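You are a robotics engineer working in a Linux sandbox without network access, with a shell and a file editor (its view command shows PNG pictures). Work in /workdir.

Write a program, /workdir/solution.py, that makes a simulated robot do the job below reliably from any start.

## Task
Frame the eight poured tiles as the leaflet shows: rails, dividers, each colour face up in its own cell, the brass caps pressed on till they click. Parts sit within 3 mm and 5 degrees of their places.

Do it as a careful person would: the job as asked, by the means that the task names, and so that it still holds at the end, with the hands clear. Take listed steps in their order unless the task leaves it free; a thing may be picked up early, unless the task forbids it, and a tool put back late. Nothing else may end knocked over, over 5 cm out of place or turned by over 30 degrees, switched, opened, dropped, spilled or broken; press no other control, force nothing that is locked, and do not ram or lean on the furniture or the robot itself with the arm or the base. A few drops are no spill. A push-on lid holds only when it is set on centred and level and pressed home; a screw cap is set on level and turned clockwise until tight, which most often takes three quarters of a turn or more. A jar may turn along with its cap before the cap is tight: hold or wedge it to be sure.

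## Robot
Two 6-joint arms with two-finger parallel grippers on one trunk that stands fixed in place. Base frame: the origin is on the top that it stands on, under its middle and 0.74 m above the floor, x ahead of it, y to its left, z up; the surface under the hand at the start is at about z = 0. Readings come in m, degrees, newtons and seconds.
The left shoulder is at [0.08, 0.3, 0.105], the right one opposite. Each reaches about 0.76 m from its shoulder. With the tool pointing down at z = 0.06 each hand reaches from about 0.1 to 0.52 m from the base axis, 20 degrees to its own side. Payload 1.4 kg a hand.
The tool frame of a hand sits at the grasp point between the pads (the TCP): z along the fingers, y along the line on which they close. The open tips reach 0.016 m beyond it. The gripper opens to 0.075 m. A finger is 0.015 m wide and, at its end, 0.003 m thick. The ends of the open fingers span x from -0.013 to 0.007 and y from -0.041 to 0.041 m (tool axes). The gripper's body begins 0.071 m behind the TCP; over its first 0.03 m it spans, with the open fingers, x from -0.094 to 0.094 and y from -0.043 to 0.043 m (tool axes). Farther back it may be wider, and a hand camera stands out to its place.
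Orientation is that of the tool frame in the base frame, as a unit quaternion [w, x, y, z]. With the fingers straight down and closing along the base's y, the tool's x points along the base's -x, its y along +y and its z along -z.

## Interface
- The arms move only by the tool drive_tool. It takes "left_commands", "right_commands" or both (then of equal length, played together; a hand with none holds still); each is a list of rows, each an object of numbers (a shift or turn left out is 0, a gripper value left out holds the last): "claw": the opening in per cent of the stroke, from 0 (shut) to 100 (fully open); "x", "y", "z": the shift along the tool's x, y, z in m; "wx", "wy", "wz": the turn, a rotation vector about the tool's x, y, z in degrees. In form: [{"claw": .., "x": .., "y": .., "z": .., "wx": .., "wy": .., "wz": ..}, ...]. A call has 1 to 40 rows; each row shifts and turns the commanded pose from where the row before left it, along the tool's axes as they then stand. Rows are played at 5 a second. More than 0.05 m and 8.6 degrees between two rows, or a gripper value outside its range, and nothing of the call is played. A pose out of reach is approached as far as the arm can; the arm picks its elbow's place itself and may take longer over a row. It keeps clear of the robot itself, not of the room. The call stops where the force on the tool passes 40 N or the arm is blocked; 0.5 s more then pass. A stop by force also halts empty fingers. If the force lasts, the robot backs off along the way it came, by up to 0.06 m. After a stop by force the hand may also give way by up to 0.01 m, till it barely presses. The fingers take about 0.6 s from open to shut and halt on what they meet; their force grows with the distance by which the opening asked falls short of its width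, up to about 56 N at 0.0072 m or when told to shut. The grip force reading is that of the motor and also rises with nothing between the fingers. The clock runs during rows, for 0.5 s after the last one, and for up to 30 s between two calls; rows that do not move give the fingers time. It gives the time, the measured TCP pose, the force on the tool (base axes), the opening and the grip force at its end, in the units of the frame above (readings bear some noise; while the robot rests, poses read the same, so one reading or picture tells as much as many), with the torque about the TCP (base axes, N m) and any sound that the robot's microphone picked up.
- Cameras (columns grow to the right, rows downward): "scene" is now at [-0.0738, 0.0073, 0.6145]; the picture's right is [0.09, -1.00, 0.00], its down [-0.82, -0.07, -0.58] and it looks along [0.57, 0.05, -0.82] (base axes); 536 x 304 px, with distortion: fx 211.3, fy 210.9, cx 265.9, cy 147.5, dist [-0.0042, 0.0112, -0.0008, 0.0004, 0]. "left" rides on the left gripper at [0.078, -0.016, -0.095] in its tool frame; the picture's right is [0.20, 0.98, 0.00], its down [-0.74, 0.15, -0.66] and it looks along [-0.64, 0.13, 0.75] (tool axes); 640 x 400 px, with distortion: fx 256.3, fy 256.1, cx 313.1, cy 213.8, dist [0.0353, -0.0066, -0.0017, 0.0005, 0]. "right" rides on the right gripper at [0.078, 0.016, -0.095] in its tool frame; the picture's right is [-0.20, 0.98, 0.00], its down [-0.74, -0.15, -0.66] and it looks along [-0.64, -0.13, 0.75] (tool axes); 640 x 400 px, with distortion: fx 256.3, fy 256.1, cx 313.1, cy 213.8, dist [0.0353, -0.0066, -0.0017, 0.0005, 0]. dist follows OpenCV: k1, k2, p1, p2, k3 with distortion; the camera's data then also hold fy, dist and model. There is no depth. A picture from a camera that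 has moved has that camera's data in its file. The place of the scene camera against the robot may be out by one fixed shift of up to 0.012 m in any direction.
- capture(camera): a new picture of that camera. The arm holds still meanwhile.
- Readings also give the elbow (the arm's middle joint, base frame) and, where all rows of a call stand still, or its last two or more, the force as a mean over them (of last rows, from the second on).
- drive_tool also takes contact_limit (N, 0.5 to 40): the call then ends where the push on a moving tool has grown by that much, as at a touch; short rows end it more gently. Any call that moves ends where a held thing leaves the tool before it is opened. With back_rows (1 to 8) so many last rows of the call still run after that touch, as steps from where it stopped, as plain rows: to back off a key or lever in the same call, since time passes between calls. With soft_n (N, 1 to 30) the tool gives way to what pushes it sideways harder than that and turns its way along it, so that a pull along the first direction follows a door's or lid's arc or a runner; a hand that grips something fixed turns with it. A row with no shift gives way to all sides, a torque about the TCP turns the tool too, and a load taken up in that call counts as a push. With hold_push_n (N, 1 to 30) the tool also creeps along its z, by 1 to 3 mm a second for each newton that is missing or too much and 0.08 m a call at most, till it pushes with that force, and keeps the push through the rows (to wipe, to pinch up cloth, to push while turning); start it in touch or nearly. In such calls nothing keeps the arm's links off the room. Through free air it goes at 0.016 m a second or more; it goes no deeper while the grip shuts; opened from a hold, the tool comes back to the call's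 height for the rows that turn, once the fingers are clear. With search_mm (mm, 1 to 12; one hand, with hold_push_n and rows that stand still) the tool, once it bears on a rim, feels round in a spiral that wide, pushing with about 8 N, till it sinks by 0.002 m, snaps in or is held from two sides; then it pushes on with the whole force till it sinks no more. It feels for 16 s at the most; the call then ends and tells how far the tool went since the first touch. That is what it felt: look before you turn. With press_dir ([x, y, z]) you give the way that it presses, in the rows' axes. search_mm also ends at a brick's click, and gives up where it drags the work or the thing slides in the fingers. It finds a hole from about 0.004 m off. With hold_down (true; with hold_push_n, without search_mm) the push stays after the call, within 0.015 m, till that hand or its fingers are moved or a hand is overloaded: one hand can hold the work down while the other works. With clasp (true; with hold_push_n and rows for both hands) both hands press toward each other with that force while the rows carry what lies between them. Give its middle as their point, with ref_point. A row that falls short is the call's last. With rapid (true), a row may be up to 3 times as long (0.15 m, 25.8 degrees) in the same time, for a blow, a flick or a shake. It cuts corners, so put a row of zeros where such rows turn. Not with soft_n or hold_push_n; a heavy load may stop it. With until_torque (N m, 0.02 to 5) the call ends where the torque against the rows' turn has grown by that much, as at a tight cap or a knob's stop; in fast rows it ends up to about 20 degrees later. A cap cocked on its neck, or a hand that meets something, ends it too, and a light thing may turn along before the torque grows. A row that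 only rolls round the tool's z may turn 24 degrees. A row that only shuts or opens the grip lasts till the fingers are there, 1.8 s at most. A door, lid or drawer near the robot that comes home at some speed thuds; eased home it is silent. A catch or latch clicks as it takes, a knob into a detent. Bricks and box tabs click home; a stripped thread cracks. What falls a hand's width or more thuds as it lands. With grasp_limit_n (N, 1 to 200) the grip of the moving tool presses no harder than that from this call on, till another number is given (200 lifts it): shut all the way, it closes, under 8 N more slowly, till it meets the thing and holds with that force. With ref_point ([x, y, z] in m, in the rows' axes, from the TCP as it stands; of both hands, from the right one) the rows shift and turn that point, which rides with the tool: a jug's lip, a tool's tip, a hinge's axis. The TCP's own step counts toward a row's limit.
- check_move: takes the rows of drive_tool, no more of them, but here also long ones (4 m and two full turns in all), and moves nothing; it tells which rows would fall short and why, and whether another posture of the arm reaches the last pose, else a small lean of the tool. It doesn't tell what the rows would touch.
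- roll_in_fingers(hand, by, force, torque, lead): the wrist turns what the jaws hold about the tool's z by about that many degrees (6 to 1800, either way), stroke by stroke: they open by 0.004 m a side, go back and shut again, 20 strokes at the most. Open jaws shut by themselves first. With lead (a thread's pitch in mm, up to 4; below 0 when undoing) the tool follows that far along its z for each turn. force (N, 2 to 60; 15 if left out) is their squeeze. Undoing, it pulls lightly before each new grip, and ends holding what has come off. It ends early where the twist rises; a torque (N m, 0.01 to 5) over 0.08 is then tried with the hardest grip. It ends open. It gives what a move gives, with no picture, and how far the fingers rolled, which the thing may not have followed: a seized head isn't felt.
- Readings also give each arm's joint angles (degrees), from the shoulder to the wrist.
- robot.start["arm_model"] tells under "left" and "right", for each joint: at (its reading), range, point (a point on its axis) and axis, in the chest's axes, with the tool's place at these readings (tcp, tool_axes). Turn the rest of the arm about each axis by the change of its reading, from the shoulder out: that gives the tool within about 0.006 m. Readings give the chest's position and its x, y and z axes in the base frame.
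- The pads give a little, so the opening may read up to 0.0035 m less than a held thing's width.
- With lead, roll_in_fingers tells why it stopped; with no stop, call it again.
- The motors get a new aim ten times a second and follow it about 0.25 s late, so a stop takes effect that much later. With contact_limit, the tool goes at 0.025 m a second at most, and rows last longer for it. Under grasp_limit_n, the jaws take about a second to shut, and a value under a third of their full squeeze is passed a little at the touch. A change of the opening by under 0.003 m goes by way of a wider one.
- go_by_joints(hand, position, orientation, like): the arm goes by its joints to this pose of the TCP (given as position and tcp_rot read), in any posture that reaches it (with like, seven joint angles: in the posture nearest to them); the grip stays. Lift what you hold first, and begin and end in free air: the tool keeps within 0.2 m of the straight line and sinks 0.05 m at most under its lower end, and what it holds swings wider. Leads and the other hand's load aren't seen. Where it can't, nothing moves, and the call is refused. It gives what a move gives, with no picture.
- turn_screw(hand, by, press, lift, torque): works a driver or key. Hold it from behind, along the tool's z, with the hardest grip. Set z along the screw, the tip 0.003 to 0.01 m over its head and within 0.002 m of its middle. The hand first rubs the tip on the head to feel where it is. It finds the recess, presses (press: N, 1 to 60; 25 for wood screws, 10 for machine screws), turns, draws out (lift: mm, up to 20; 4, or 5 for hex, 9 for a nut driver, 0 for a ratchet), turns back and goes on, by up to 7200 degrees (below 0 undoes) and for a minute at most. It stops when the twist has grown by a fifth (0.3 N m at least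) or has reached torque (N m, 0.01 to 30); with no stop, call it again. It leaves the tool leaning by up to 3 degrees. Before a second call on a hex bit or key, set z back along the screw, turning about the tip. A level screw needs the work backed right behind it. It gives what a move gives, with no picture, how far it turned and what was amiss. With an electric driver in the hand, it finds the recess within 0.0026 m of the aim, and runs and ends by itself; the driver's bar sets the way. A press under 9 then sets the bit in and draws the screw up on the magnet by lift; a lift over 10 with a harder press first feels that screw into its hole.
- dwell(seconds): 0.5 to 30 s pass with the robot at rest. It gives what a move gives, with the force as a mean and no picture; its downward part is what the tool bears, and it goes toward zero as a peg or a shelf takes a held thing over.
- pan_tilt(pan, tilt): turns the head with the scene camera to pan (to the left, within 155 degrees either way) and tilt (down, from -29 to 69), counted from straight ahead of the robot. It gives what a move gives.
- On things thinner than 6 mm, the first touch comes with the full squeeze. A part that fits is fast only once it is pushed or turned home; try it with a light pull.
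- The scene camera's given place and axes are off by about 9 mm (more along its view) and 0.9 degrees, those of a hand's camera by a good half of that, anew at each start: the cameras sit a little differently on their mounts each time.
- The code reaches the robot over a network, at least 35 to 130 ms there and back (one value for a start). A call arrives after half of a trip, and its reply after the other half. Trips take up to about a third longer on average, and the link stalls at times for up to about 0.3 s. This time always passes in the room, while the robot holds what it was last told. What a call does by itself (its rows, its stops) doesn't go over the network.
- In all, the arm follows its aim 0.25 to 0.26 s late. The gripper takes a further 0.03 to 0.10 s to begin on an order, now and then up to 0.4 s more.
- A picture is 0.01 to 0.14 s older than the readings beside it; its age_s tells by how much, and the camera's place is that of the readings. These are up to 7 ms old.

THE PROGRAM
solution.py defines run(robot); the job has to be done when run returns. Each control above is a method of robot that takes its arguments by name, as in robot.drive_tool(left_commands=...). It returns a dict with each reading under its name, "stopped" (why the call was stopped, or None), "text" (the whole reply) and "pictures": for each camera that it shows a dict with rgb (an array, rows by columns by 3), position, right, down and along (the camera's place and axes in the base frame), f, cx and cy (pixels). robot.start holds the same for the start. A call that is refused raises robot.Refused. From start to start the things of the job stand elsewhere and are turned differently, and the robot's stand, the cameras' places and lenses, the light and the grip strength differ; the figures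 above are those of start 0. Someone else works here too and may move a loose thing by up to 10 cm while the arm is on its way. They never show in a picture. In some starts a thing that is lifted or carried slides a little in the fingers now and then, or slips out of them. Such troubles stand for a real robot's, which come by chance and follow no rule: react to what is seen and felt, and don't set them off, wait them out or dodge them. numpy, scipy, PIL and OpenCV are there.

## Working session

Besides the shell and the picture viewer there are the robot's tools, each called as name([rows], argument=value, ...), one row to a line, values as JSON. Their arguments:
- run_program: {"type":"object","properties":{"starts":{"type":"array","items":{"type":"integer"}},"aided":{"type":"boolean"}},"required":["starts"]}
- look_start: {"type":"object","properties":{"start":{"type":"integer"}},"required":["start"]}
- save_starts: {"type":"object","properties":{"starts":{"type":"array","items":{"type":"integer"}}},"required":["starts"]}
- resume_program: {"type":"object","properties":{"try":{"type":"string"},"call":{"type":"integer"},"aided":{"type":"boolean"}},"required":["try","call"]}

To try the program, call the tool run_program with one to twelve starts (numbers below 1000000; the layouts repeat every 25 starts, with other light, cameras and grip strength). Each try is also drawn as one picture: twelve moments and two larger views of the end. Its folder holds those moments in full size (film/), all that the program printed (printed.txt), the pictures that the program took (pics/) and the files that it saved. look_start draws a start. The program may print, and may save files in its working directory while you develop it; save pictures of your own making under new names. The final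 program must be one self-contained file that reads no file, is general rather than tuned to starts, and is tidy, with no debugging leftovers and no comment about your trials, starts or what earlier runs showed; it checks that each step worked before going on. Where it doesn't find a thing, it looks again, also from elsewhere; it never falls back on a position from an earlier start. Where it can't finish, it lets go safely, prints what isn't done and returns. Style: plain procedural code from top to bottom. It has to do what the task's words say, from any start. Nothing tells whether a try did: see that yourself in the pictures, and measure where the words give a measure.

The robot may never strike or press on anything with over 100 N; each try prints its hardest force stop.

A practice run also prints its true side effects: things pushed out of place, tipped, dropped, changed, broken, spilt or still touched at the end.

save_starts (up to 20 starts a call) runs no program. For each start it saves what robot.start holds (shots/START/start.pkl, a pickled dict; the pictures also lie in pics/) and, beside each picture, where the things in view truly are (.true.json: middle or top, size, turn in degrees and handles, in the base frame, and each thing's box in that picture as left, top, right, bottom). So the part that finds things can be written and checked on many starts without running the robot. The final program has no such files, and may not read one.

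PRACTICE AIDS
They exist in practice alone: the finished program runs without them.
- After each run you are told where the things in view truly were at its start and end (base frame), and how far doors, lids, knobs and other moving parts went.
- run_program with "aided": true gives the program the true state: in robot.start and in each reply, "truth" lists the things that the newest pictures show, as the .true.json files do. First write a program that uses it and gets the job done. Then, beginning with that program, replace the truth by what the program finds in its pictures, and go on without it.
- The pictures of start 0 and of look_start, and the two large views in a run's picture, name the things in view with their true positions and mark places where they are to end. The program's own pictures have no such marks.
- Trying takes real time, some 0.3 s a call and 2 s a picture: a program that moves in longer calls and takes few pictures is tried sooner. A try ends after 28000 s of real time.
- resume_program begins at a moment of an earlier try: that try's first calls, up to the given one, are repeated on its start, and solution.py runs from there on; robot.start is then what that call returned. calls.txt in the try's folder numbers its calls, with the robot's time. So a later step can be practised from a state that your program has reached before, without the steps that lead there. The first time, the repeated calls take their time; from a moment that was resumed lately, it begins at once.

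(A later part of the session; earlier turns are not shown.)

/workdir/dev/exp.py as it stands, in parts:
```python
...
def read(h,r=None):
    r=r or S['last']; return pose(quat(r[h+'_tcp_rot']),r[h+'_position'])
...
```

View /workdir/start0/pics/000_scene.png

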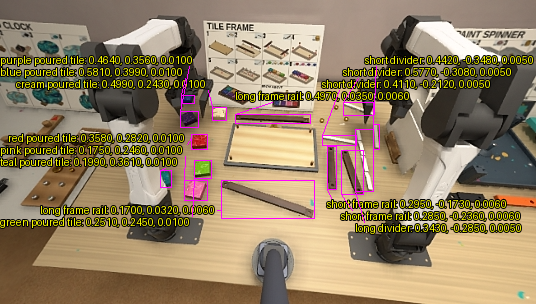

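```bash
cd /workdir; cat cal1.py cal3.py cal6.py lay.py solution.py mont.py; ls pics; ls shots/0 shots/0/pics; cat shots/0/pics/000_scene.true.json | head -50
```

```text
import sys,pickle,time; sys.path.insert(0,'dev')
from geo import *
from mont import mont
np.set_printoptions(precision=2,suppress=True,linewidth=200)
B=mk(board_pts(G0))
def coarse(p,C,bodies,sig,rng):
    h,w=p['rgb'].shape[:2];u,v=np.meshgrid(np.arange(0,w,5),np.arange(0,h,5));xy=unpix(p,np.c_[u.ravel(),v.ravel()])
    d,col,own=cast(xy,C,bodies)
    hide=np.array([b.get('hide',False) for b in bodies]+[False])[own]
    k=np.flatnonzero((own>=0)&~hide&(d<.4)&(np.linalg.norm(col-WOOD,axis=1)>30));k=rng.permutation(k)[:500]
    P=np.c_[xy[k],np.ones(len(k))]*d[k,None];col=col[k]
    hm=cv2.dilate(hide.reshape(u.shape).astype(np.uint8),np.ones((5,5)))
    f=lambda c:np.stack([np.log(c+15).mean(-1)*.7,np.log((c[...,0]+15)/(c[...,1]+15))*2,np.log((c[...,1]+15)/(c[...,2]+15))*2],-1)
    F=f(cv2.GaussianBlur(p['norm'],(0,0),1.5));fc=f(col);ft=f(TABLE)
    m=np.zeros(6);Sg=np.diag(sig**2)
    for it in range(9):
        X=rng.multivariate_normal(m,Sg,500)
        Q=P[None]-X[:,None,:3]-np.cross(X[:,None,3:],P[None]);uv=pix(p,Q[...,:2]/Q[...,2:]).round().astype(int)
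        ok=(uv.min(-1)>=0)&(uv[...,0]<w)&(uv[...,1]<h);uu=uv[...,0].clip(0,w-1);vv=uv[...,1].clip(0,h-1);ok&=hm[vv//5,uu//5]==0
        I=F[vv,uu];s=(np.exp(-((I-fc)**2).sum(-1)/.15)*ok).sum(1)
        e=X[np.argsort(-s)[:30]];m=e.mean(0);Sg=np.cov(e.T)*1.2+Sg*.1
    return C@twist(m)
rng=np.random.default_rng(0)
for s in(25,0,50,75):
  st,log=pickle.load(open(f'runs/005_start{s}/log.pkl','rb'))
  caps=[l for l in log if l[0]=='cap'];ims=[];out=[]
  truth={tuple(t['centre']):t for l in caps for t in l[4]}.values()
  for n,l in enumerate(caps):
    h,p,r=l[1:4];prep(p);C0=camT(p)
    bodies=[dict(solids=B,pose=pose(Rz(1),[.367,.028,0]))]+[dict(solids=mk(part_pts(t['name'])),pose=pose(Rz(t['yaw']),t['centre'])) for t in truth] if n==0 else bodies[:-3]
    sig=np.r_[[.008]*3,[.05]*3]
    C=coarse(p,C0,bodies+hand_bodies(C0@inv(XN[h]),r[h+'_opening'],pad=5),sig,rng)
    bodies=bodies+hand_bodies(C@inv(XN[h]),r[h+'_opening'],pad=5)
    C,f=fit(p,C,sig,bodies,[(16,3),(10,2),(5,1),(3,1)])
    e=err(C0,C);out.append(C)
    if s==25:
        if n%5==0: ims.append(draw(p,C,bodies,f,sc=1))
        if n%3==0: print(n,h,e[:3]*1000,np.degrees(e[3:]),f['good'].mean().round(2))
  if s==25: mont(ims[:9],'pics/t.png',3,1)
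  pickle.dump(out,open(f'dev/c{s}.pkl','wb'))
import sys,pickle,time; sys.path.insert(0,'dev')
from geo import *
from scipy.optimize import least_squares
np.set_printoptions(precision=2,suppress=True,linewidth=200)
D={}
for s in(0,25,50,75):
  st,log=pickle.load(open(f'runs/005_start{s}/log.pkl','rb'));V,_,_=pickle.load(open(f'dev/d{s}.pkl','rb'))
  i=0
  for n,l in enumerate(log):
    if l[0]!='cap':continue
    h,p,r=l[1:4];C,g=V[i];i+=1
    if g<.8: continue
    A=arm(st,h);q=ik(A,camT(p)@inv(XN[h]),np.radians(r[h+'_joint angles'])[J])
    Ts=log[n-1][2];qa=ik(A,Ts[-1],q);qb=ik(A,Ts[-2],q)
    D.setdefault((s,h),[]).append(dict(A=A,q=q,C=C,C0=camT(p),dir=np.sign(qa-qb),lag=qa-q,F=np.r_[r[h+'_contact_force'],r[h+'_torque']]))
def grav(A,q):
    T,Jm,P=fk(A,q,True);X=Jm[3:].T
    com=[P[1],(P[1]+P[2])/2,(P[2]+P[3])/2,(P[3]+P[4])/2,P[5],app(T,np.array([-.043,0,-.09]))];m=[.1,1.4,1.0,.45,.4,.7]
    return np.array([sum(X[j]@np.cross(com[k]-P[j],[0,0,-9.81*m[k]]) for k in range(j,6)) for j in range(6)])
for d in sum(D.values(),[]): d['tau']=grav(d['A'],d['q']);d['mot']=fk(d['A'],d['q'],True)[1].T@d['F']
pickle.dump(D,open('dev/D.pkl','wb'))
def model(x,d,h,mode):
    dq=x[:6].copy()
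    if 'g' in mode: dq+=x[12:18]*d['tau']
    if 'd' in mode: dq+=x[18:24]*d['dir']
    if 's' in mode: dq+=x[24:30]*np.tanh(d['tau']/.1)
    if 'l' in mode: dq+=x[30:36]*d['lag']*57
    if 'k' in mode: dq+=x[36:42]*(d['q']-[0,.6,1.2,1,1.57,0])
    return fk(d['A'],d['q']+dq)@XN[h]@twist(x[6:12])
if __name__=='__main__':
 for mode in('','g','gd','gs','gl','gk','gds','gdsk'):
  print('mode',mode);R=[]
  for (s,h),L in D.items():
    def f(x): return np.r_[np.concatenate([err(model(x,d,h,mode),d['C'])*[1000,1000,1000,200,200,200] for d in L]),x[:6]*10,x[6:9]*100,x[9:12]*50,x[12:]*20]
    r=least_squares(f,np.zeros(42));e=r.fun[:6*len(L)].reshape(-1,6)*[1,1,1,.2865,.2865,.2865];R.append(e)
    if mode in('gds',): print(s,h,e.std(0),'\n   off',np.degrees(r.x[:6]),'X',r.x[6:9]*1000,np.degrees(r.x[9:12]),'\n   g',np.degrees(r.x[12:18]),'d',np.degrees(r.x[18:24]),'s',np.degrees(r.x[24:30]))
  print('  rms',np.vstack(R).std(0))
import sys,pickle,time; sys.path.insert(0,'dev')
from geo import *
np.set_printoptions(precision=2,suppress=True,linewidth=220)
D=pickle.load(open('dev/D2.pkl','rb'))
def feats(d,mode):
    T,Jm,P=fk(d['A'],d['q'],True);Z=np.zeros((3,6));F=[];s=[]
    Jr=np.vstack([Z,Jm[3:]]);Jp=np.vstack([Jm[:3],Z])
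    def add(M,sg): F.append(M);s.extend([sg]*M.shape[1])
    if 'j' in mode: add(Jm,.05)
    if 'r' in mode: add(Jr,.05)
    if 'w' in mode: add(Jr[:,3:],.05)
    if 'g' in mode: add((Jm*d['tau'])[:,1:5],.01)
    if 'G' in mode: add((Jr*d['tau'])[:,1:5],.01)
    if 't' in mode: add(np.vstack([T[:3,:3],np.zeros((3,3))]),.01)
    if 'T' in mode: add(np.vstack([np.zeros((3,3)),T[:3,:3]]),.01)
    if 'c' in mode: add(np.eye(6)[:,:3],.01)
    if 'C' in mode: add(np.eye(6)[:,3:],.01)
    if 'k' in mode: add(Jm*(d['q']-[0,.3,1.5,1.2,1.57,0]),.01)
    if 'd' in mode: add(Jm*d['dir'],.002)
    if 'l' in mode: add(Jm*d['lag'],1)
    if 'm' in mode: add(Jm*d['mot'],.003)
    if 's' in mode: add(Jm*np.tanh(d['tau']/.1),.01)
    A=d['A'];Rs=[];R=np.eye(3)
    for a,dq in zip(A['axis'],d['q']-A['at']): R=R@rodr(a*dq);Rs.append(R)
    if 'L' in mode:
        for R in Rs[:5]: add(np.vstack([R,np.zeros((3,3))]),.003)
    if 'A' in mode:
        for R,p in zip(Rs[:5],P): add(np.vstack([np.cross(R.T,T[:3,3]-p).T,R]),.01)
    if 'n' in mode: add(Jm*np.sin(d['q']),.02);add(Jm*np.cos(d['q']),.02)
    if 'N' in mode: add(Jm*np.sin(2*d['q']),.02);add(Jm*np.cos(2*d['q']),.02)
    return np.hstack(F),np.array(s)
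RR={}
W=np.array([1e3,1e3,1e3,400,400,400])
for mode in sys.argv[1:]:
    R=[]
    for k,L in D.items():
        A=np.vstack([feats(d,mode)[0]*W[:,None] for d in L]);s=feats(L[0],mode)[1];y=np.concatenate([d['e']/[1e3,1e3,1e3,57.3,57.3,57.3]*W for d in L])
        x=np.linalg.solve(A.T@A+np.diag(.25/s**2),A.T@y);e=(y-A@x).reshape(-1,6)/W*[1e3,1e3,1e3,57.3,57.3,57.3];R.append(e)
        if mode==sys.argv[-1]: print(k,np.sqrt((e**2).mean(0)),x*57.3); RR[k]=e
    print(mode,np.sqrt((np.vstack(R)**2).mean(0)))

for k in((25,'right'),(50,'right')):
    for d,e in list(zip(D[k],RR[k]))[:12]: print(e,np.degrees(ik(d['A'],pose(rodr(e[3:]/57.3)@fk(d['A'],d['q'])[:3,:3],fk(d['A'],d['q'])[:3,3]+e[:3]/1e3),d['q'])-d['q']),d['dir'],d['mot'])
import json,pickle,numpy as np,cv2
names=set()
tiles=[]
for s in range(25):
    th={}
    for c in ['scene','left','right']:
        for t in json.load(open(f'shots/{s}/pics/000_{c}.true.json'))['things']:
            th[(t['name'],tuple(t.get('centre',t.get('top',[0]))))]=t; names.add(t['name'])
    im=np.full((400,560,3),255,np.uint8)
    P=lambda x,y:(int(280-y*500),int(380-x*500))
    for t in th.values():
        c=t['centre'];a=np.radians(t['yaw']);sx,sy=t['size'][:2]
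        pts=[P(c[0]+np.cos(a)*i*sx/2-np.sin(a)*j*sy/2,c[1]+np.sin(a)*i*sx/2+np.cos(a)*j*sy/2) for i,j in[(1,1),(1,-1),(-1,-1),(-1,1)]]
        cv2.polylines(im,[np.array(pts)],True,(0,0,200) if t['tilt'] else (0,0,0),1)
        if 'tile' in t['name']: cv2.putText(im,t['name'][:3],P(c[0],c[1]+.02),0,.35,(0,0,0))
    for y in(.3,-.3): cv2.circle(im,P(.06,y),20,(200,0,0))
    st=pickle.load(open(f'shots/{s}/start.pkl','rb'))
    cv2.putText(im,f'{s} n={len(th)}',(5,20),0,.6,(0,0,0))
    cv2.rectangle(im,(0,0),(559,399),(0,0,0))
    tiles.append(cv2.resize(im,(392,280),interpolation=cv2.INTER_AREA))
    p=st['pictures']
    print(s,len(th),st['left_position'],st['right_position'],st['arm_model']['left']['point'][0],st['arm_model']['right']['point'][0],st['chest position'],st['head pan, tilt'],p['scene']['position'],p['scene']['f'],p['left']['f'],p['right']['f'],p['left']['rgb'].shape)
print(names)
cv2.imwrite('pics/lay.png',np.vstack([np.hstack(tiles[r*5:r*5+5]) for r in range(5)]))
import sys; sys.path.insert(0,'/workdir/dev')
from exp import *
def run(robot):
    t0=time.time(); print('t0',t0)
    init(robot); h='left'
    G=pose(down(0),[.36,.1,.08])
    sync(h,pose(down(0),[.36,.3,.1])); rep(h,'sync')
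    line(h,G); rep(h,'line')
    for i in range(2): play(h,[G]); rep(h,'zero')
    S['last']=robot.dwell(seconds=3); rep(h,'dwell')
    for ax in(0,1,2):
        for s in [1]*5+[-1]*8+[1]*3:
            G=G.copy();G[ax,3]+=s*.0005; play(h,[G]); rep(h,f'ax{ax} {s:+d} {read(h)[:3,3]*1000}')
    rng=np.random.default_rng(1)
    for h,sg in(('left',1),('right',-1)):
        A=S[h]['A'];n=0
        p=robot.start['pictures'][h]
        X=inv(read(h,robot.start))@pose(np.array([p['right'],p['down'],p['along']]).T,p['position'])
        sync(h,pose(down(0),[.36,.3*sg,.1]))
        poses=[]
        while len(poses)<24:
            G=pose(Rz(rng.uniform(-120,120))@Ry(rng.uniform(-25,35))@Rx(rng.uniform(-25,25))@DOWN,[rng.uniform(.2,.45),rng.uniform(-.2,.25),rng.uniform(.07,.2)])
            q=ik(A,G)
            if margin(A,q)<4 or G[1,3]*sg<-.08: continue
            c=inv(G@X)@np.array([[.385+i*.08,.03+j*.15,0,1] for i in(-1,1) for j in(-1,1)]).T
            u=313+256*c[0]/c[2];v=214+256*c[1]/c[2]
            vis=(c[2]>0)&(u>10)&(u<630)&(v>5)&(v<170+np.maximum(0,np.abs(u-313)-80)*.7)
            if vis.sum()<3: continue
            poses.append((q[5],G))
        poses.sort(key=lambda a:a[0]+rng.normal()*.5)
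        for _,G in poses:
            jgo(h,G); rep(h,'pose'); cap(h)
        jgo(h,pose(down(0),[.36,.3*sg,.12]))
    save(); print('t1',time.time(),time.time()-t0)
import sys,cv2,numpy as np
def mont(files,out,cols=3,scale=1.0):
    ims=[]
    for f in files:
        im=cv2.imread(f) if isinstance(f,str) else f
        im=cv2.resize(im,None,fx=scale,fy=scale,interpolation=cv2.INTER_CUBIC if scale>1 else cv2.INTER_AREA) if scale!=1 else im.copy()
        if isinstance(f,str): cv2.putText(im,f.split('/')[-1][:-4],(4,14),0,.5,(0,0,255),1)
        ims.append(im)
    H=max(i.shape[0] for i in ims);W=max(i.shape[1] for i in ims)
    ims=[cv2.copyMakeBorder(i,0,H-i.shape[0],0,W-i.shape[1],0) for i in ims]
    while len(ims)%cols: ims.append(np.zeros_like(ims[0]))
    cv2.imwrite(out,np.vstack([np.hstack(ims[r:r+cols]) for r in range(0,len(ims),cols)]))
if __name__=='__main__':
    mont(sys.argv[3:],'/workdir/pics/m.png',int(sys.argv[1]),float(sys.argv[2]))
grid0.png
grid1.png
lay.png
m.png
s0.png
s0b.png
t.png
shots/0:
pics
start.pkl

shots/0/pics:
000_left.json
000_left.png
000_left.true.json
000_right.json
000_right.png
000_right.true.json
000_scene.json
000_scene.png
000_scene.true.json
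{"time_s": 0.0, "things": [{"name": "long frame rail", "centre": [0.497, 0.035, 0.006], "size": [0.288, 0.022, 0.012], "yaw": -89.0, "tilt": 0, "foot_top_z": [0.0, 0.012], "box": [235, 114, 310, 123]}, {"name": "short frame rail", "centre": [0.295, -0.173, 0.006], "size": [0.16, 0.022, 0.012], "yaw": -3.0, "tilt": 0, "foot_top_z": [0.0, 0.012], "box": [327, 146, 336, 189]}, {"name": "long frame rail", "centre": [0.17, 0.032, 0.006], "size": [0.288, 0.022, 0.012], "yaw": 75.0, "tilt": 0, "foot_top_z": [0.0, 0.012], "box": [221, 180, 314, 218]}, {"name": "short frame rail", "centre": [0.285, -0.236, 0.006], "size": [0.16, 0.022, 0.012], "yaw": 9.0, "tilt": 0, "foot_top_z": [0.0, 0.012], "box": [341, 150, 363, 194]}, {"name": "long divider", "centre": [0.343, -0.285, 0.005], "size": [0.243, 0.012, 0.01], "yaw": 0.0, "tilt": 0, "foot_top_z": [0.0, 0.01], "box": [355, 129, 373, 191]}, {"name": "short divider", "centre": [0.411, -0.212, 0.005], "size": [0.115, 0.012, 0.01], "yaw": -99.0, "tilt": 0, "foot_top_z": [0.0, 0.01], "box": [322, 135, 356, 145]}, {"name": "short divider", "centre": [0.577, -0.308, 0.005], "size": [0.115, 0.012, 0.01], "yaw": 64.0, "tilt": 0, "foot_top_z": [0.0, 0.01], "box": [343, 102, 373, 115]}, {"name": "short divider", "centre": [0.442, -0.348, 0.005], "size": [0.115, 0.012, 0.01], "yaw": -9.0, "tilt": 0, "foot_top_z": [0.0, 0.01], "box": [373, 124, 379, 149]}, {"name": "teal poured tile", "centre": [0.199, 0.361, 0.01], "size": [0.05, 0.05, 0.02], "yaw": 114.0, "tilt": 0, "foot_top_z": [0.0, 0.02], "box": [160, 170, 171, 187]}, {"name": "gold poured tile", "centre": [0.272, 0.451, 0.01], "size": [0.05, 0.05, 0.02], "yaw": 80.0, "tilt": 0, "foot_top_z": [0.0, 0.02]}, {"name": "cream poured tile", "centre": [0.499, 0.243, 0.01], "size": [0.05, 0.05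, 0.02], "yaw": 92.0, "tilt": 0, "foot_top_z": [0.0, 0.02], "box": [212, 107, 226, 120]}, {"name": "green poured tile", "centre": [0.251, 0.245, 0.01], "size": [0.05, 0.05, 0.02], "yaw": -167.0, "tilt": 0, "foot_top_z": [0.0, 0.02], "box": [194, 160, 211, 178]}, {"name": "blue poured tile", "centre": [0.581, 0.399, 0.01], "size": [0.05, 0.05, 0.02], "yaw": -179.0, "tilt": 0, "foot_top_z": [0.0, 0.02], "box": [181, 95, 194, 103]}, {"name": "purple poured tile", "centre": [0.464, 0.356, 0.01], "size": [0.05, 0.05, 0.02], "yaw": 129.0, "tilt": 0, "foot_top_z": [0.0, 0.02], "box": [180, 111, 198, 127]}, {"name": "pink poured tile", "centre": [0.175, 0.246, 0.01], "size": [0.05, 0.05, 0.02], "yaw": -6.0, "tilt": 0, "foot_top_z": [0.0, 0.02], "box": [184, 180, 207, 200]}, {"name": "red poured tile", "centre": [0.358, 0.282, 0.01], "size": [0.05, 0.05, 0.02], "yaw": -170.0, "tilt": 0, "foot_top_z": [0.0, 0.02], "box": [191, 134, 207, 149]}]}
```

View /workdir/pics/lay.png

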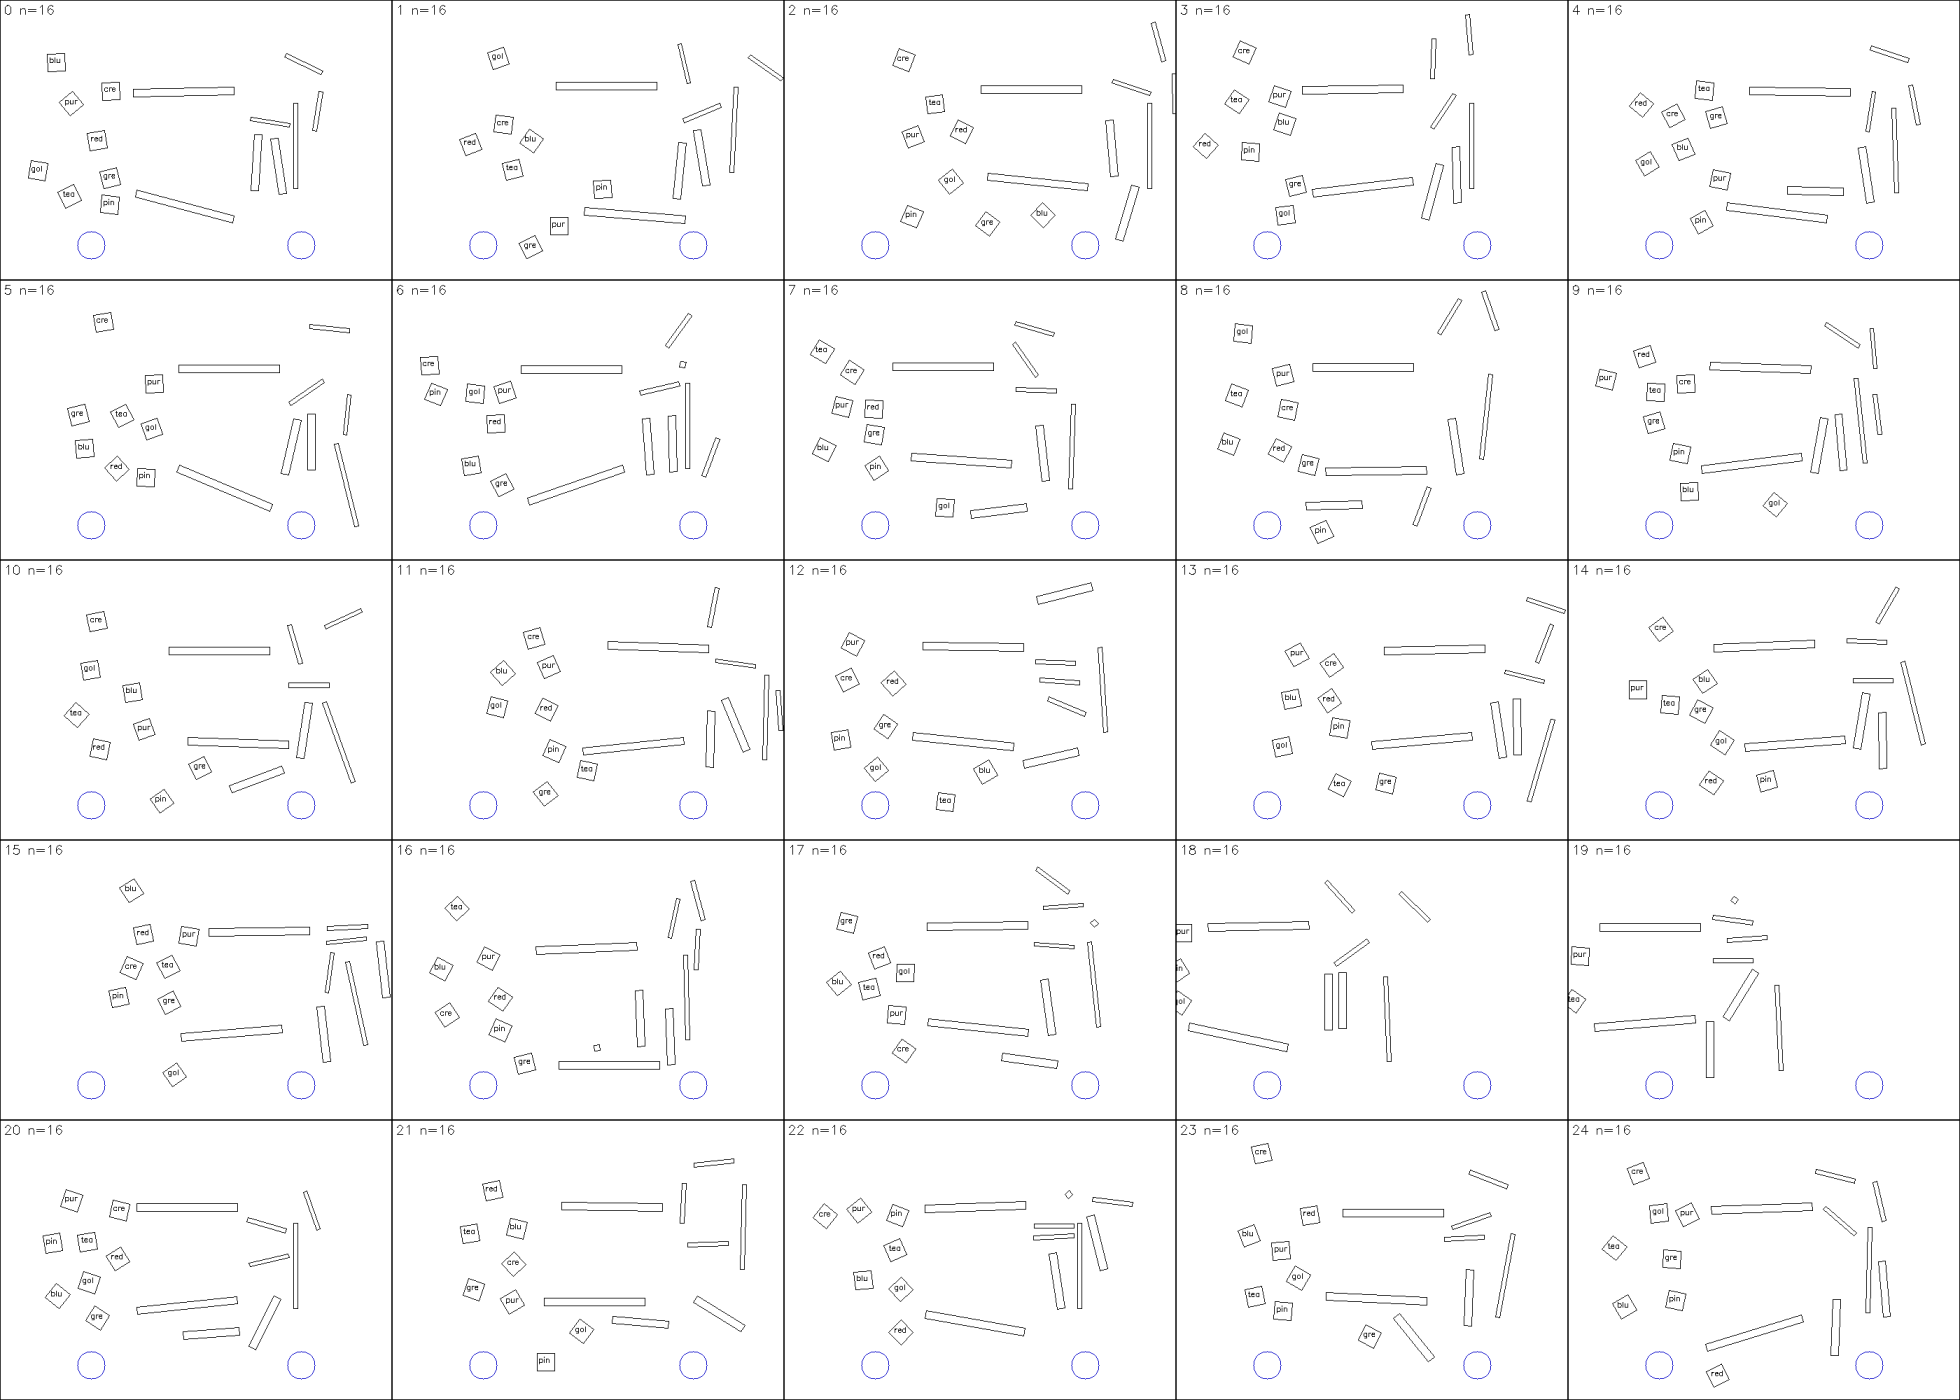

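```bash
cd /workdir; ls runs runs/005_start0 runs/005_start0/pics | head -80; python3 mont.py 2 1 runs/005_start0/pics/$(ls runs/005_start0/pics | grep png | sed -n 6p) runs/005_start0/pics/$(ls runs/005_start0/pics | grep png | sed -n 14p) runs/005_start0/pics/$(ls runs/005_start0/pics | grep png | sed -n 34p) runs/005_start0/pics/$(ls runs/005_start0/pics | grep png | sed -n 44p)
```

```text
runs:
003_start18
004_start0
005_start0
005_start25
005_start50
005_start75

runs/005_start0:
calls.txt
film
film.png
log.pkl
pics
printed.txt
solution.py

runs/005_start0/pics:
000_left.json
000_left.png
000_right.json
000_right.png
000_scene.json
000_scene.png
065_left.json
065_left.png
067_left.json
067_left.png
069_left.json
069_left.png
071_left.json
071_left.png
074_left.json
074_left.png
076_left.json
076_left.png
078_left.json
078_left.png
080_left.json
080_left.png
083_left.json
083_left.png
085_left.json
085_left.png
087_left.json
087_left.png
089_left.json
089_left.png
092_left.json
092_left.png
094_left.json
094_left.png
096_left.json
096_left.png
098_left.json
098_left.png
101_left.json
101_left.png
103_left.json
103_left.png
105_left.json
105_left.png
107_left.json
107_left.png
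110_left.json
110_left.png
112_left.json
112_left.png
114_left.json
114_left.png
117_left.json
117_left.png
122_right.json
122_right.png
124_right.json
124_right.png
126_right.json
126_right.png
128_right.json
128_right.png
```

View /workdir/pics/m.png

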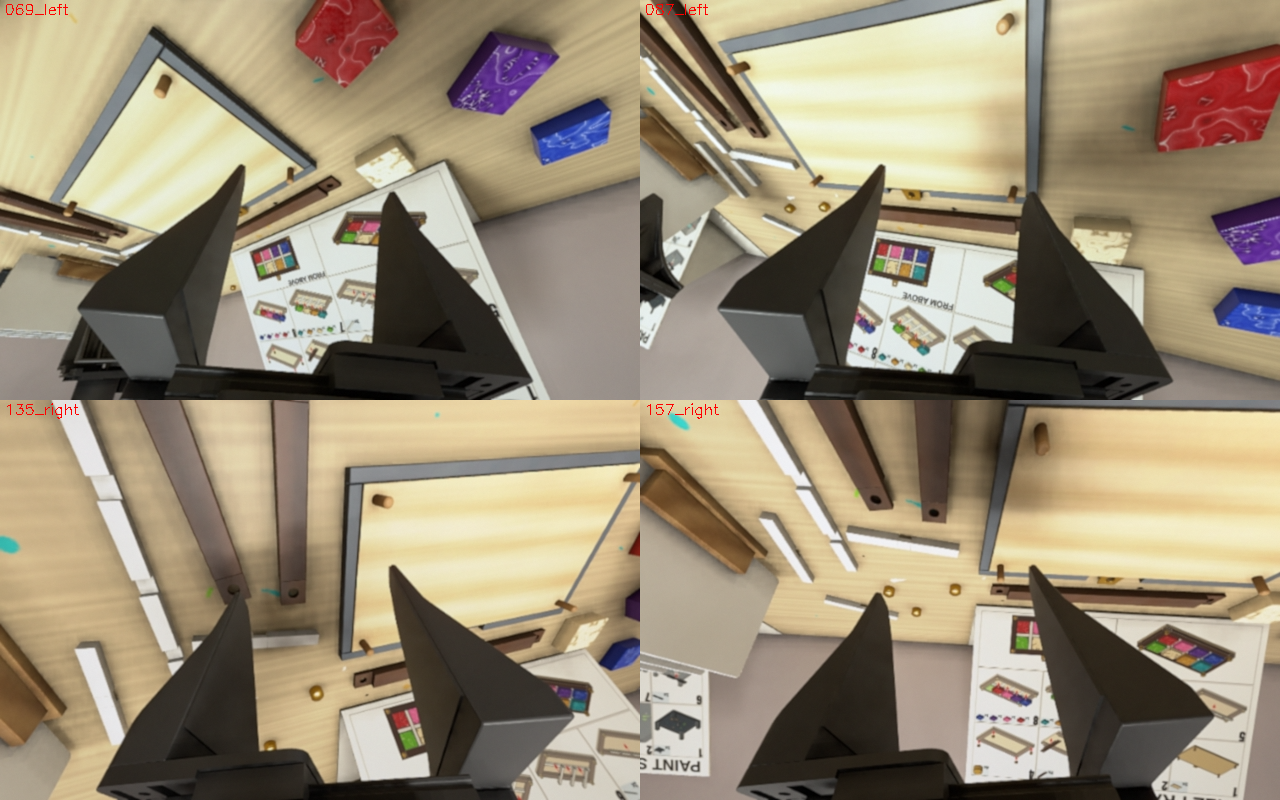

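```bash
cd /workdir; ls runs/005_start0/film runs/003_start18 runs/003_start18/*; python3 -c "
import cv2,glob
for f in sorted(glob.glob('runs/005_start0/film/*'))[-4:]: print(f,cv2.imread(f).shape)"
```

```text
runs/003_start18:
pics

runs/003_start18/pics:
000_left.json
000_left.png
000_right.json
000_right.png
000_scene.json
000_scene.png

runs/005_start0/film:
00_0s.png
01_13s.png
02_24s.png
03_35s.png
04_46s.png
05_75s.png
06_81s.png
07_94s.png
08_106s.png
09_139s.png
10_157s.png
11_172s.png
runs/005_start0/film/08_106s.png (400, 640, 3)
runs/005_start0/film/09_139s.png (400, 640, 3)
runs/005_start0/film/10_157s.png (400, 640, 3)
runs/005_start0/film/11_172s.png (400, 640, 3)
```

View /workdir/runs/005_start0/film.png

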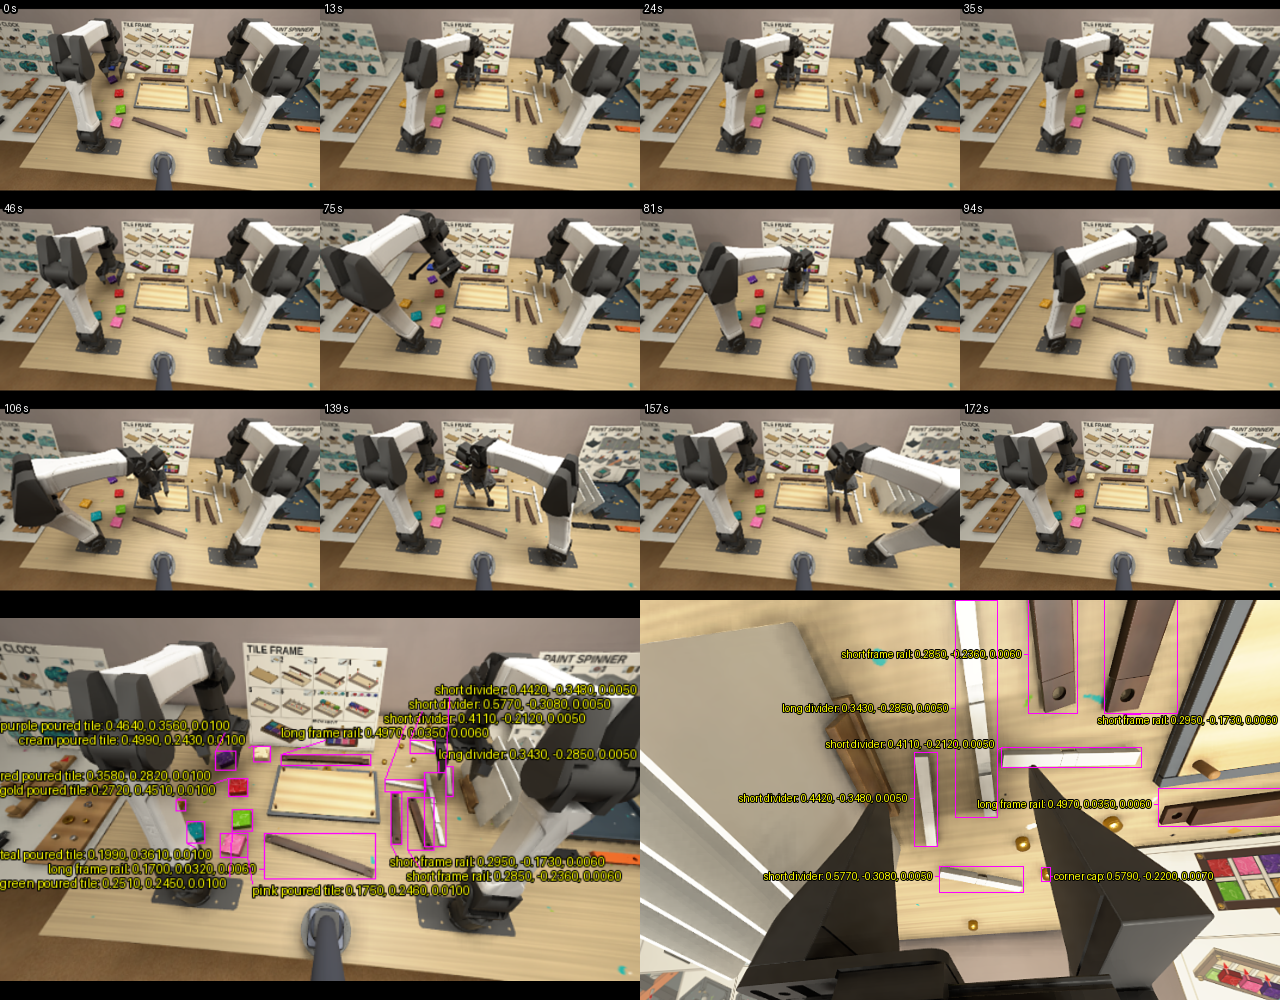

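```bash
cd /workdir; export OPENBLAS_NUM_THREADS=1; python3 - <<'E'
import pickle,numpy as np,scipy,cv2
print(scipy.__version__,np.__version__,cv2.__version__)
np.set_printoptions(precision=4,suppress=True,linewidth=200)
st=pickle.load(open('shots/0/start.pkl','rb'))
print(st.keys())
for h in('left',):
    m=st['arm_model'][h]
    for k,v in m.items(): print(k,np.array(v))
print({k:v for k,v in st['pictures']['left'].items() if k!='rgb'})
for s in range(25):
    st=pickle.load(open(f'shots/{s}/start.pkl','rb'))
    print(s,st['left_position'],st['right_position'],st['left_joint angles'][0],st['right_joint angles'][0],st['head pan, tilt'],st['pictures']['scene']['position'])
E
```

```text
1.16.1 2.3.5 4.12.0
dict_keys(['stopped', 'text', 'clock', 'left_position', 'left_tcp_rot', 'left_contact_force', 'left_torque', 'left_opening', 'left_gripper_force', 'left_joint angles', 'left_elbow', 'right_position', 'right_tcp_rot', 'right_contact_force', 'right_torque', 'right_opening', 'right_gripper_force', 'right_joint angles', 'right_elbow', 'chest position', 'chest axes', 'head pan, tilt', 'pictures', 'arm_model'])
at [ 0.21 24.62  0.   77.84 77.09 89.84  0.37]
range [[-148.  173.]
 [ -88.  118.]
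 [   0.    0.]
 [   2.  175.]
 [ -88.   88.]
 [   2.  178.]
 [-118.  118.]]
point [[ 0.06    0.3    -0.0409]
 [ 0.08    0.2999  0.    ]
 [ 0.08    0.2999  0.    ]
 [ 0.19    0.2995  0.24  ]
 [ 0.4422  0.2986  0.2457]
 [ 0.4822  0.2984  0.1721]
 [ 0.443   0.2985  0.1365]]
axis [[ 0.      0.     -1.    ]
 [ 0.0037  1.      0.    ]
 [ 0.      0.      0.    ]
 [ 0.0037  1.      0.    ]
 [ 0.0037  1.      0.    ]
 [ 1.     -0.0037  0.0078]
 [-0.0078  0.0028  1.    ]]
slides [False False False False False False False]
tcp [0.4    0.298  0.0051]
tool_axes [[-1.     -0.0027 -0.0078]
 [-0.0027  1.     -0.0028]
 [ 0.0078 -0.0028 -1.    ]]
{'position': array([0.3223, 0.2821, 0.2033]), 'right': array([-0.2049,  0.9787, -0.0047]), 'down': array([0.7338, 0.1567, 0.661 ]), 'along': array([ 0.6478,  0.132 , -0.7503]), 'f': 256.3, 'cx': 313.1, 'cy': 213.8, 'fy': 256.1, 'dist': array([ 0.0353, -0.0066, -0.0017,  0.0005,  0.    ]), 'model': 'radial', 'age_s': 0.055}
0 [0.4001, 0.298, 0.1101] [0.3989, -0.2984, 0.1308] 0.2 0.2 [4.9, 54.9] [-0.0738  0.0073  0.6145]
1 [0.3985, 0.2976, 0.1336] [0.3991, -0.2977, 0.1306] 0.2 0.3 [-8.1, 63.5] [-0.0872 -0.0104  0.6025]
2 [0.3995, 0.2976, 0.1211] [0.1648, -0.5372, 0.131] 0.3 -57.7 [-16.6, 54.8] [-0.0769 -0.0248  0.6146]
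3 [0.3986, 0.2976, 0.1312] [0.3976, -0.2978, 0.1308] 0.2 0.2 [8.8, 55.5] [-0.0755  0.0132  0.6136]
4 [0.3986, 0.2976, 0.1247] [0.3999, -0.2975, 0.1306] 0.3 0.2 [-16.8, 52.8] [-0.0744 -0.0259  0.6177]
5 [0.3966, 0.2977, 0.1319] [0.3989, -0.2978, 0.1309] 0.2 0.2 [-15.0, 53.3] [-0.0743 -0.0229  0.617 ]
6 [0.3988, 0.2975, 0.1312] [0.3969, -0.2981, 0.1308] 0.3 0.2 [2.9, 54.1] [-0.0726  0.0043  0.6156]
7 [0.399, 0.2979, 0.1239] [0.3877, -0.2196, 0.1312] 0.2 12.1 [3.8, 59.7] [-0.0807  0.0053  0.6076]
8 [0.3987, 0.2977, 0.1246] [0.3997, -0.2976, 0.1303] 0.3 0.3 [8.3, 58.7] [-0.0799  0.0116  0.6088]
9 [0.3993, 0.2976, 0.1245] [0.3984, -0.2983, 0.1307] 0.3 0.2 [15.0, 53.6] [-0.0748  0.0228  0.6164]
10 [0.3965, 0.2975, 0.1316] [0.3988, -0.2978, 0.1307] 0.3 0.2 [-12.6, 59.9] [-0.0827 -0.0172  0.6073]
11 [0.397, 0.2984, 0.1314] [0.1721, -0.5347, 0.1307] 0.2 -56.2 [0.5, 58.3] [-0.0785  0.0007  0.6095]
12 [0.3969, 0.298, 0.1317] [0.3986, -0.2978, 0.1308] 0.2 0.2 [-0.5, 66.5] [-0.0913 -0.0005  0.5987]
13 [0.3986, 0.2979, 0.1316] [0.181, -0.5313, 0.1308] 0.2 -54.3 [-15.7, 56.4] [-0.0787 -0.0228  0.6123]
14 [0.3982, 0.2979, 0.1316] [0.3983, -0.2978, 0.1311] 0.2 0.2 [-2.5, 60.8] [-0.0823 -0.0034  0.606 ]
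15 [0.3983, 0.2976, 0.1316] [0.2016, -0.5211, 0.1312] 0.3 -49.8 [-24.3, 59.3] [-0.0869 -0.033   0.6081]
16 [0.398, 0.2977, 0.1325] [0.3987, -0.298, 0.1308] 0.3 0.2 [11.9, 57.0] [-0.0784  0.0172  0.6114]
17 [0.3968, 0.298, 0.1318] [0.3983, -0.298, 0.1307] 0.2 0.2 [4.7, 51.9] [-0.0698  0.0075  0.6192]
18 [0.1873, 0.6262, 0.1183] [0.3972, -0.2979, 0.131] -62.1 0.2 [32.0, 51.3] [-0.0827  0.0484  0.62  ]
19 [0.1586, 0.5398, 0.1275] [0.3989, -0.298, 0.1303] -59.0 0.2 [34.1, 56.2] [-0.0899  0.0474  0.6125]
20 [0.3979, 0.2978, 0.1251] [0.3995, -0.2979, 0.1304] 0.2 0.3 [-8.1, 57.8] [-0.0785 -0.0116  0.6103]
21 [0.3973, 0.2977, 0.1323] [0.3992, -0.298, 0.1307] 0.3 0.2 [-6.4, 54.7] [-0.0738 -0.0096  0.6148]
22 [0.3969, 0.2979, 0.1321] [0.3991, -0.2982, 0.1309] 0.3 0.2 [4.8, 47.1] [-0.0639  0.008   0.627 ]
23 [0.399, 0.2978, 0.1287] [0.3981, -0.298, 0.1308] 0.2 0.3 [-11.3, 58.4] [-0.0801 -0.016   0.6094]
24 [0.3988, 0.298, 0.1241] [0.3981, -0.2977, 0.1308] 0.2 0.2 [10.4, 61.3] [-0.0843  0.0139  0.6053]
```

```bash
mkdir -p /workdir/src; cd /workdir/src; cat > p1_math.py <<'E'
"""Frames eight poured tiles with a two-armed robot.

One Kalman filter holds the poses of all parts and the errors of both arms. Every picture corrects it by
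fitting the edges of the known shapes. Parts are picked and set in the leaflet's order, and each step is
checked in a picture. Lengths are in metres unless they are multiplied by MM.
"""
import itertools

import cv2
import numpy as np
from scipy.spatial import ConvexHull
from scipy.spatial.transform import Rotation

MM = 0.001
DEG = np.pi / 180
HANDS = ("left", "right")
X, Y, Z = np.eye(3)
DOWN = np.diag([-1.0, 1.0, -1.0])


class Failed(Exception):
    """A step did not work."""


# ---------------------------------------------------------------- poses (all take stacks as well)

def skew(v):
    return np.cross(np.eye(3), np.asarray(v, float)[..., None, :])


def turn(vector):
    """Rotation matrix of a rotation vector."""
    k = skew(vector)
    angle = np.linalg.norm(vector, axis=-1)[..., None, None]
    return np.eye(3) + np.sinc(angle / np.pi) * k + 0.5 * np.sinc(angle / (2 * np.pi)) ** 2 * k @ k


def turn_vector(matrix):
    return Rotation.from_matrix(matrix.reshape(-1, 3, 3)).as_rotvec().reshape(matrix.shape[:-1])


def pose(place=(0, 0, 0), axes=np.eye(3)):
    result = np.zeros(np.broadcast_shapes(np.shape(place)[:-1], axes.shape[:-2]) + (4, 4))
    result[..., :3, :3], result[..., :3, 3], result[..., 3, 3] = axes, place, 1
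    return result


def flat_pose(x, y, z, yaw):
    return pose((x, y, z), turn(Z * yaw))


def yaw_of(frame):
    return np.arctan2(frame[..., 1, 0], frame[..., 0, 0])


def inverse(frame):
    axes = np.swapaxes(frame[..., :3, :3], -1, -2)
    return pose(-(axes @ frame[..., :3, 3:])[..., 0], axes)


def apply(frame, points):
    return points @ np.swapaxes(frame[..., :3, :3], -1, -2) + frame[..., None, :3, 3]


def shifted(frame, shift):
    return pose(shift) @ frame


def step(six):
    """Pose of a small shift and rotation vector."""
    return pose(six[..., :3], turn(six[..., 3:]))


def gap(start, goal):
    """Shift and rotation vector from one pose to another, in the outer frame's axes."""
    spin = turn_vector(goal[..., :3, :3] @ np.swapaxes(start[..., :3, :3], -1, -2))
    return np.concatenate([goal[..., :3, 3] - start[..., :3, 3], spin], -1)


def moved(frame, six):
    return pose(frame[..., :3, 3] + six[..., :3], turn(six[..., 3:]) @ frame[..., :3, :3])


def carry_over(frame):
    """Matrix that takes a small step in a frame to the same step in the outer frame."""
    axes = frame[:3, :3]
    return np.block([[axes, skew(frame[:3, 3]) @ axes], [np.zeros((3, 3)), axes]])


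def squared_up(axes):
    return Rotation.from_matrix(np.array(axes, float)).as_matrix()


def spread(shift, angle):
    """Six standard deviations from millimetres and degrees."""
    return np.r_[np.broadcast_to(shift, 3) * MM, np.broadcast_to(angle, 3) * DEG]


# ---------------------------------------------------------------- arms

JOINTS = [0, 1, 3, 4, 5, 6]
LINK_MASSES = np.array([0.1, 1.4, 1.0, 0.45, 0.4, 0.7])
# An arm's errors: joint offsets, sag of four joints, the base, the tool, and a rest that varies with place.
REST_SPREAD = spread((0.8, 0.8, 1.0), 0.15)
ERROR_SPREAD = np.r_[[2.5 * DEG] * 6, [0.3 * DEG] * 4, spread(8, 1.0), spread(4, 1.0), REST_SPREAD]


def make_arm(start, hand):
    model = start["arm_model"][hand]
    chest = np.array(start["chest position"])
    axes = np.array(model["axis"])[JOINTS]
    return {
        "hand": hand,
        "at": np.radians(model["at"])[JOINTS],
        "range": np.radians(model["range"])[JOINTS],
        "points": np.array(model["point"])[JOINTS] + chest,
        "axes": axes / np.linalg.norm(axes, axis=1, keepdims=True),
        "tool": pose(model["tcp"] + chest, squared_up(np.transpose(model["tool_axes"]))),
        "errors": np.zeros(len(ERROR_SPREAD)),
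    }


def chain(arm, joints):
    """The tool's pose as read, and each joint's point and axis."""
    turns = turn(arm["axes"] * (joints - arm["at"])[..., None])
    links = pose(arm["points"] - (turns @ arm["points"][..., None])[..., 0], turns)
    for i in range(1, 6):
        links[..., i, :, :] = links[..., i - 1, :, :] @ links[..., i, :, :]
    points = (links[..., :3, :3] @ arm["points"][..., None])[..., 0] + links[..., :3, 3]
    return links[..., 5, :, :] @ arm["tool"], points, (links[..., :3, :3] @ arm["axes"][..., None])[..., 0]


def jacobian(tool, points, axes):
    return np.swapaxes(np.concatenate([np.cross(axes, tool[..., None, :3, 3] - points), axes], -1), -1, -2)


def gravity_torques(tool, points, axes):
    middles = (points[..., 1:4, :] + points[..., 2:5, :]) / 2
    centres = np.concatenate([points[..., 1:2, :], middles, points[..., 5:, :],
                              apply(tool, np.array([[-0.043, 0, -0.09]]))], -2)
    moments = np.cumsum((centres * LINK_MASSES[:, None])[..., ::-1, :], -2)[..., ::-1, :]
    levers = moments - points * np.cumsum(LINK_MASSES[::-1])[::-1, None]
    return (np.cross(levers, -9.81 * Z) * axes).sum(-1)


def true_chain(arm, joints):
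    """Like chain, but the tool is where the estimated errors put it."""
    errors = arm["errors"]
    bent = joints + errors[:6]
    bent[..., 1:5] += errors[6:10] * gravity_torques(*chain(arm, joints))[..., 1:5]
    tool, points, axes = chain(arm, bent)
    return moved(step(errors[10:16]) @ tool @ step(errors[16:22]), errors[22:]), points, axes


def error_effects(arm, joints):
    """Step of the tool, in its own axes, for each of the arm's errors."""
    tool, points, axes = true_chain(arm, joints)
    local = carry_over(pose(axes=tool[:3, :3].T))
    swing = local @ jacobian(tool, points, axes)
    sag = (swing * gravity_torques(tool, points, axes))[:, 1:5]
    return np.hstack([swing, sag, carry_over(inverse(tool)), np.eye(6), local])


def first_guess(arm, goal):
    wrist = apply(goal, np.array([[-0.043, 0, -0.131]]))[..., 0, :] - arm["points"][0]
    bearing = np.arctan2(wrist[..., 1], wrist[..., 0])
    roll = (bearing - np.arctan2(-goal[..., 0, 1], goal[..., 1, 1]) + np.pi) % (2 * np.pi) - np.pi
    joints = np.zeros(bearing.shape + (6,)) + (0, 0.6, 1.2, 1.0, np.pi / 2, 0)
    joints[..., 0], joints[..., 5] = bearing * np.sign(arm["axes"][0, 2]), -roll
    return joints


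def solve(arm, goal, guess=None, model=true_chain):
    """Joint angles for a tool pose, and the angle that is left to the nearest limit (below 0: no way)."""
    joints = first_guess(arm, goal) if guess is None else np.zeros(goal.shape[:-2] + (6,)) + guess
    weights = np.array([1, 1, 1, 0.2, 0.2, 0.2])
    for _ in range(12):
        state = model(arm, joints)
        miss = gap(state[0], goal) * weights
        if np.abs(miss).max() < 2e-5:
            break
        slope = np.swapaxes(jacobian(*state), -1, -2) * weights
        change = np.linalg.solve(slope @ np.swapaxes(slope, -1, -2) + 1e-5 * np.eye(6), slope @ miss[..., None])
        joints = joints + change[..., 0] / np.maximum(1, 2 * np.abs(change).max(-2))
    room = np.minimum(joints - arm["range"][:, 0], arm["range"][:, 1] - joints).min(-1)
    return joints, np.where(np.abs(miss).max(-1) < 5e-4, room, -1.0)
E
cd /workdir; export OPENBLAS_NUM_THREADS=1; cat > t.py <<'E'
import pickle,time
exec(open('src/p1_math.py').read())
np.set_printoptions(precision=3,suppress=True,linewidth=200)
st=pickle.load(open('shots/0/start.pkl','rb'))
A=make_arm(st,'left')
print(skew([1,2,3])@[0,0,1],np.cross([1,2,3],[0,0,1]))
G=pose((.3,.1,.05),turn(Z*.5)@turn(-Y*.2)@DOWN)
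t=time.time();q,m=solve(A,G);print(q/DEG,m/DEG,time.time()-t, first_guess(A,G)/DEG)
rng=np.random.default_rng(0);n=1000
G=pose(rng.uniform((.1,-.1,0),(.6,.6,.1),(n,3)),turn(Z*rng.uniform(-2,2,(n,1)))@turn(-Y*rng.uniform(0,.5,(n,1)))@DOWN)
t=time.time();Q,m=solve(A,G);print((m>0).mean(),(m==-1).mean(),time.time()-t)
A['errors']=rng.normal(size=28)*ERROR_SPREAD*.3
E=error_effects(A,q);T=true_chain(A,q)[0];d=rng.normal(size=28)*ERROR_SPREAD*.01;A['errors']+=d
print(gap(np.eye(4),inverse(T)@true_chain(A,q)[0])*1000,E@d*1000)
A['errors']*=0
for q in([0,-10,60,60,90,0],[0,0,60,70,90,0],[0,-20,40,60,90,0],[0,-20,50,70,90,0],[0,-30,45,70,90,0],[0,-40,35,70,90,0],[0,-10,70,80,90,0],[0,10,80,80,90,0]):
    T,P,_=chain(A,np.radians(q));print(q,T[:3,3],'pitch',np.degrees(np.arcsin(T[0,2])),P[2],P[3])
E
python3 t.py
```

```text
[ 2. -1.  0.] [ 2 -1  0]
[ 38.118  10.443 109.229  55.753 100.518  66.349] 32.246549523937674 0.0065343379974365234 [37.124 34.377 68.755 57.296 90.    65.772]
0.729 0.146 0.356198787689209
[ 0.15   0.36   0.354 -1.11  -0.294  1.149] [ 0.143  0.371  0.35  -1.115 -0.287  1.148]
[0, -10, 60, 60, 90, 0] [0.394 0.3   0.445] pitch 69.99770510570463 [0.034 0.3   0.365] [0.183 0.3   0.568]
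[0, 0, 60, 70, 90, 0] [0.418 0.3   0.355] pitch 49.99770511802504 [0.08  0.3   0.369] [0.262 0.3   0.543]
[0, -20, 40, 60, 90, 0] [0.261 0.3   0.602] pitch 80.00229490929394 [-0.01   0.3    0.353] [0.017 0.3   0.604]
[0, -20, 50, 70, 90, 0] [0.289 0.3   0.51 ] pitch 79.99770509939272 [-0.01   0.3    0.353] [0.06  0.3   0.595]
[0, -30, 45, 70, 90, 0] [0.197 0.3   0.563] pitch 85.00229490523361 [-0.052  0.3    0.334] [-0.047  0.3    0.586]
[0, -40, 35, 70, 90, 0] [0.066 0.3   0.608] pitch 65.0022949186346 [-0.09   0.3    0.307] [-0.171  0.3    0.546]
[0, -10, 70, 80, 90, 0] [0.337 0.3   0.327] pitch 39.99770512463586 [0.034 0.3   0.365] [0.216 0.3   0.539]
[0, 10, 80, 80, 90, 0] [0.369 0.3   0.181] pitch 9.997705148581584 [0.126 0.3   0.365] [0.371 0.3   0.425]
```

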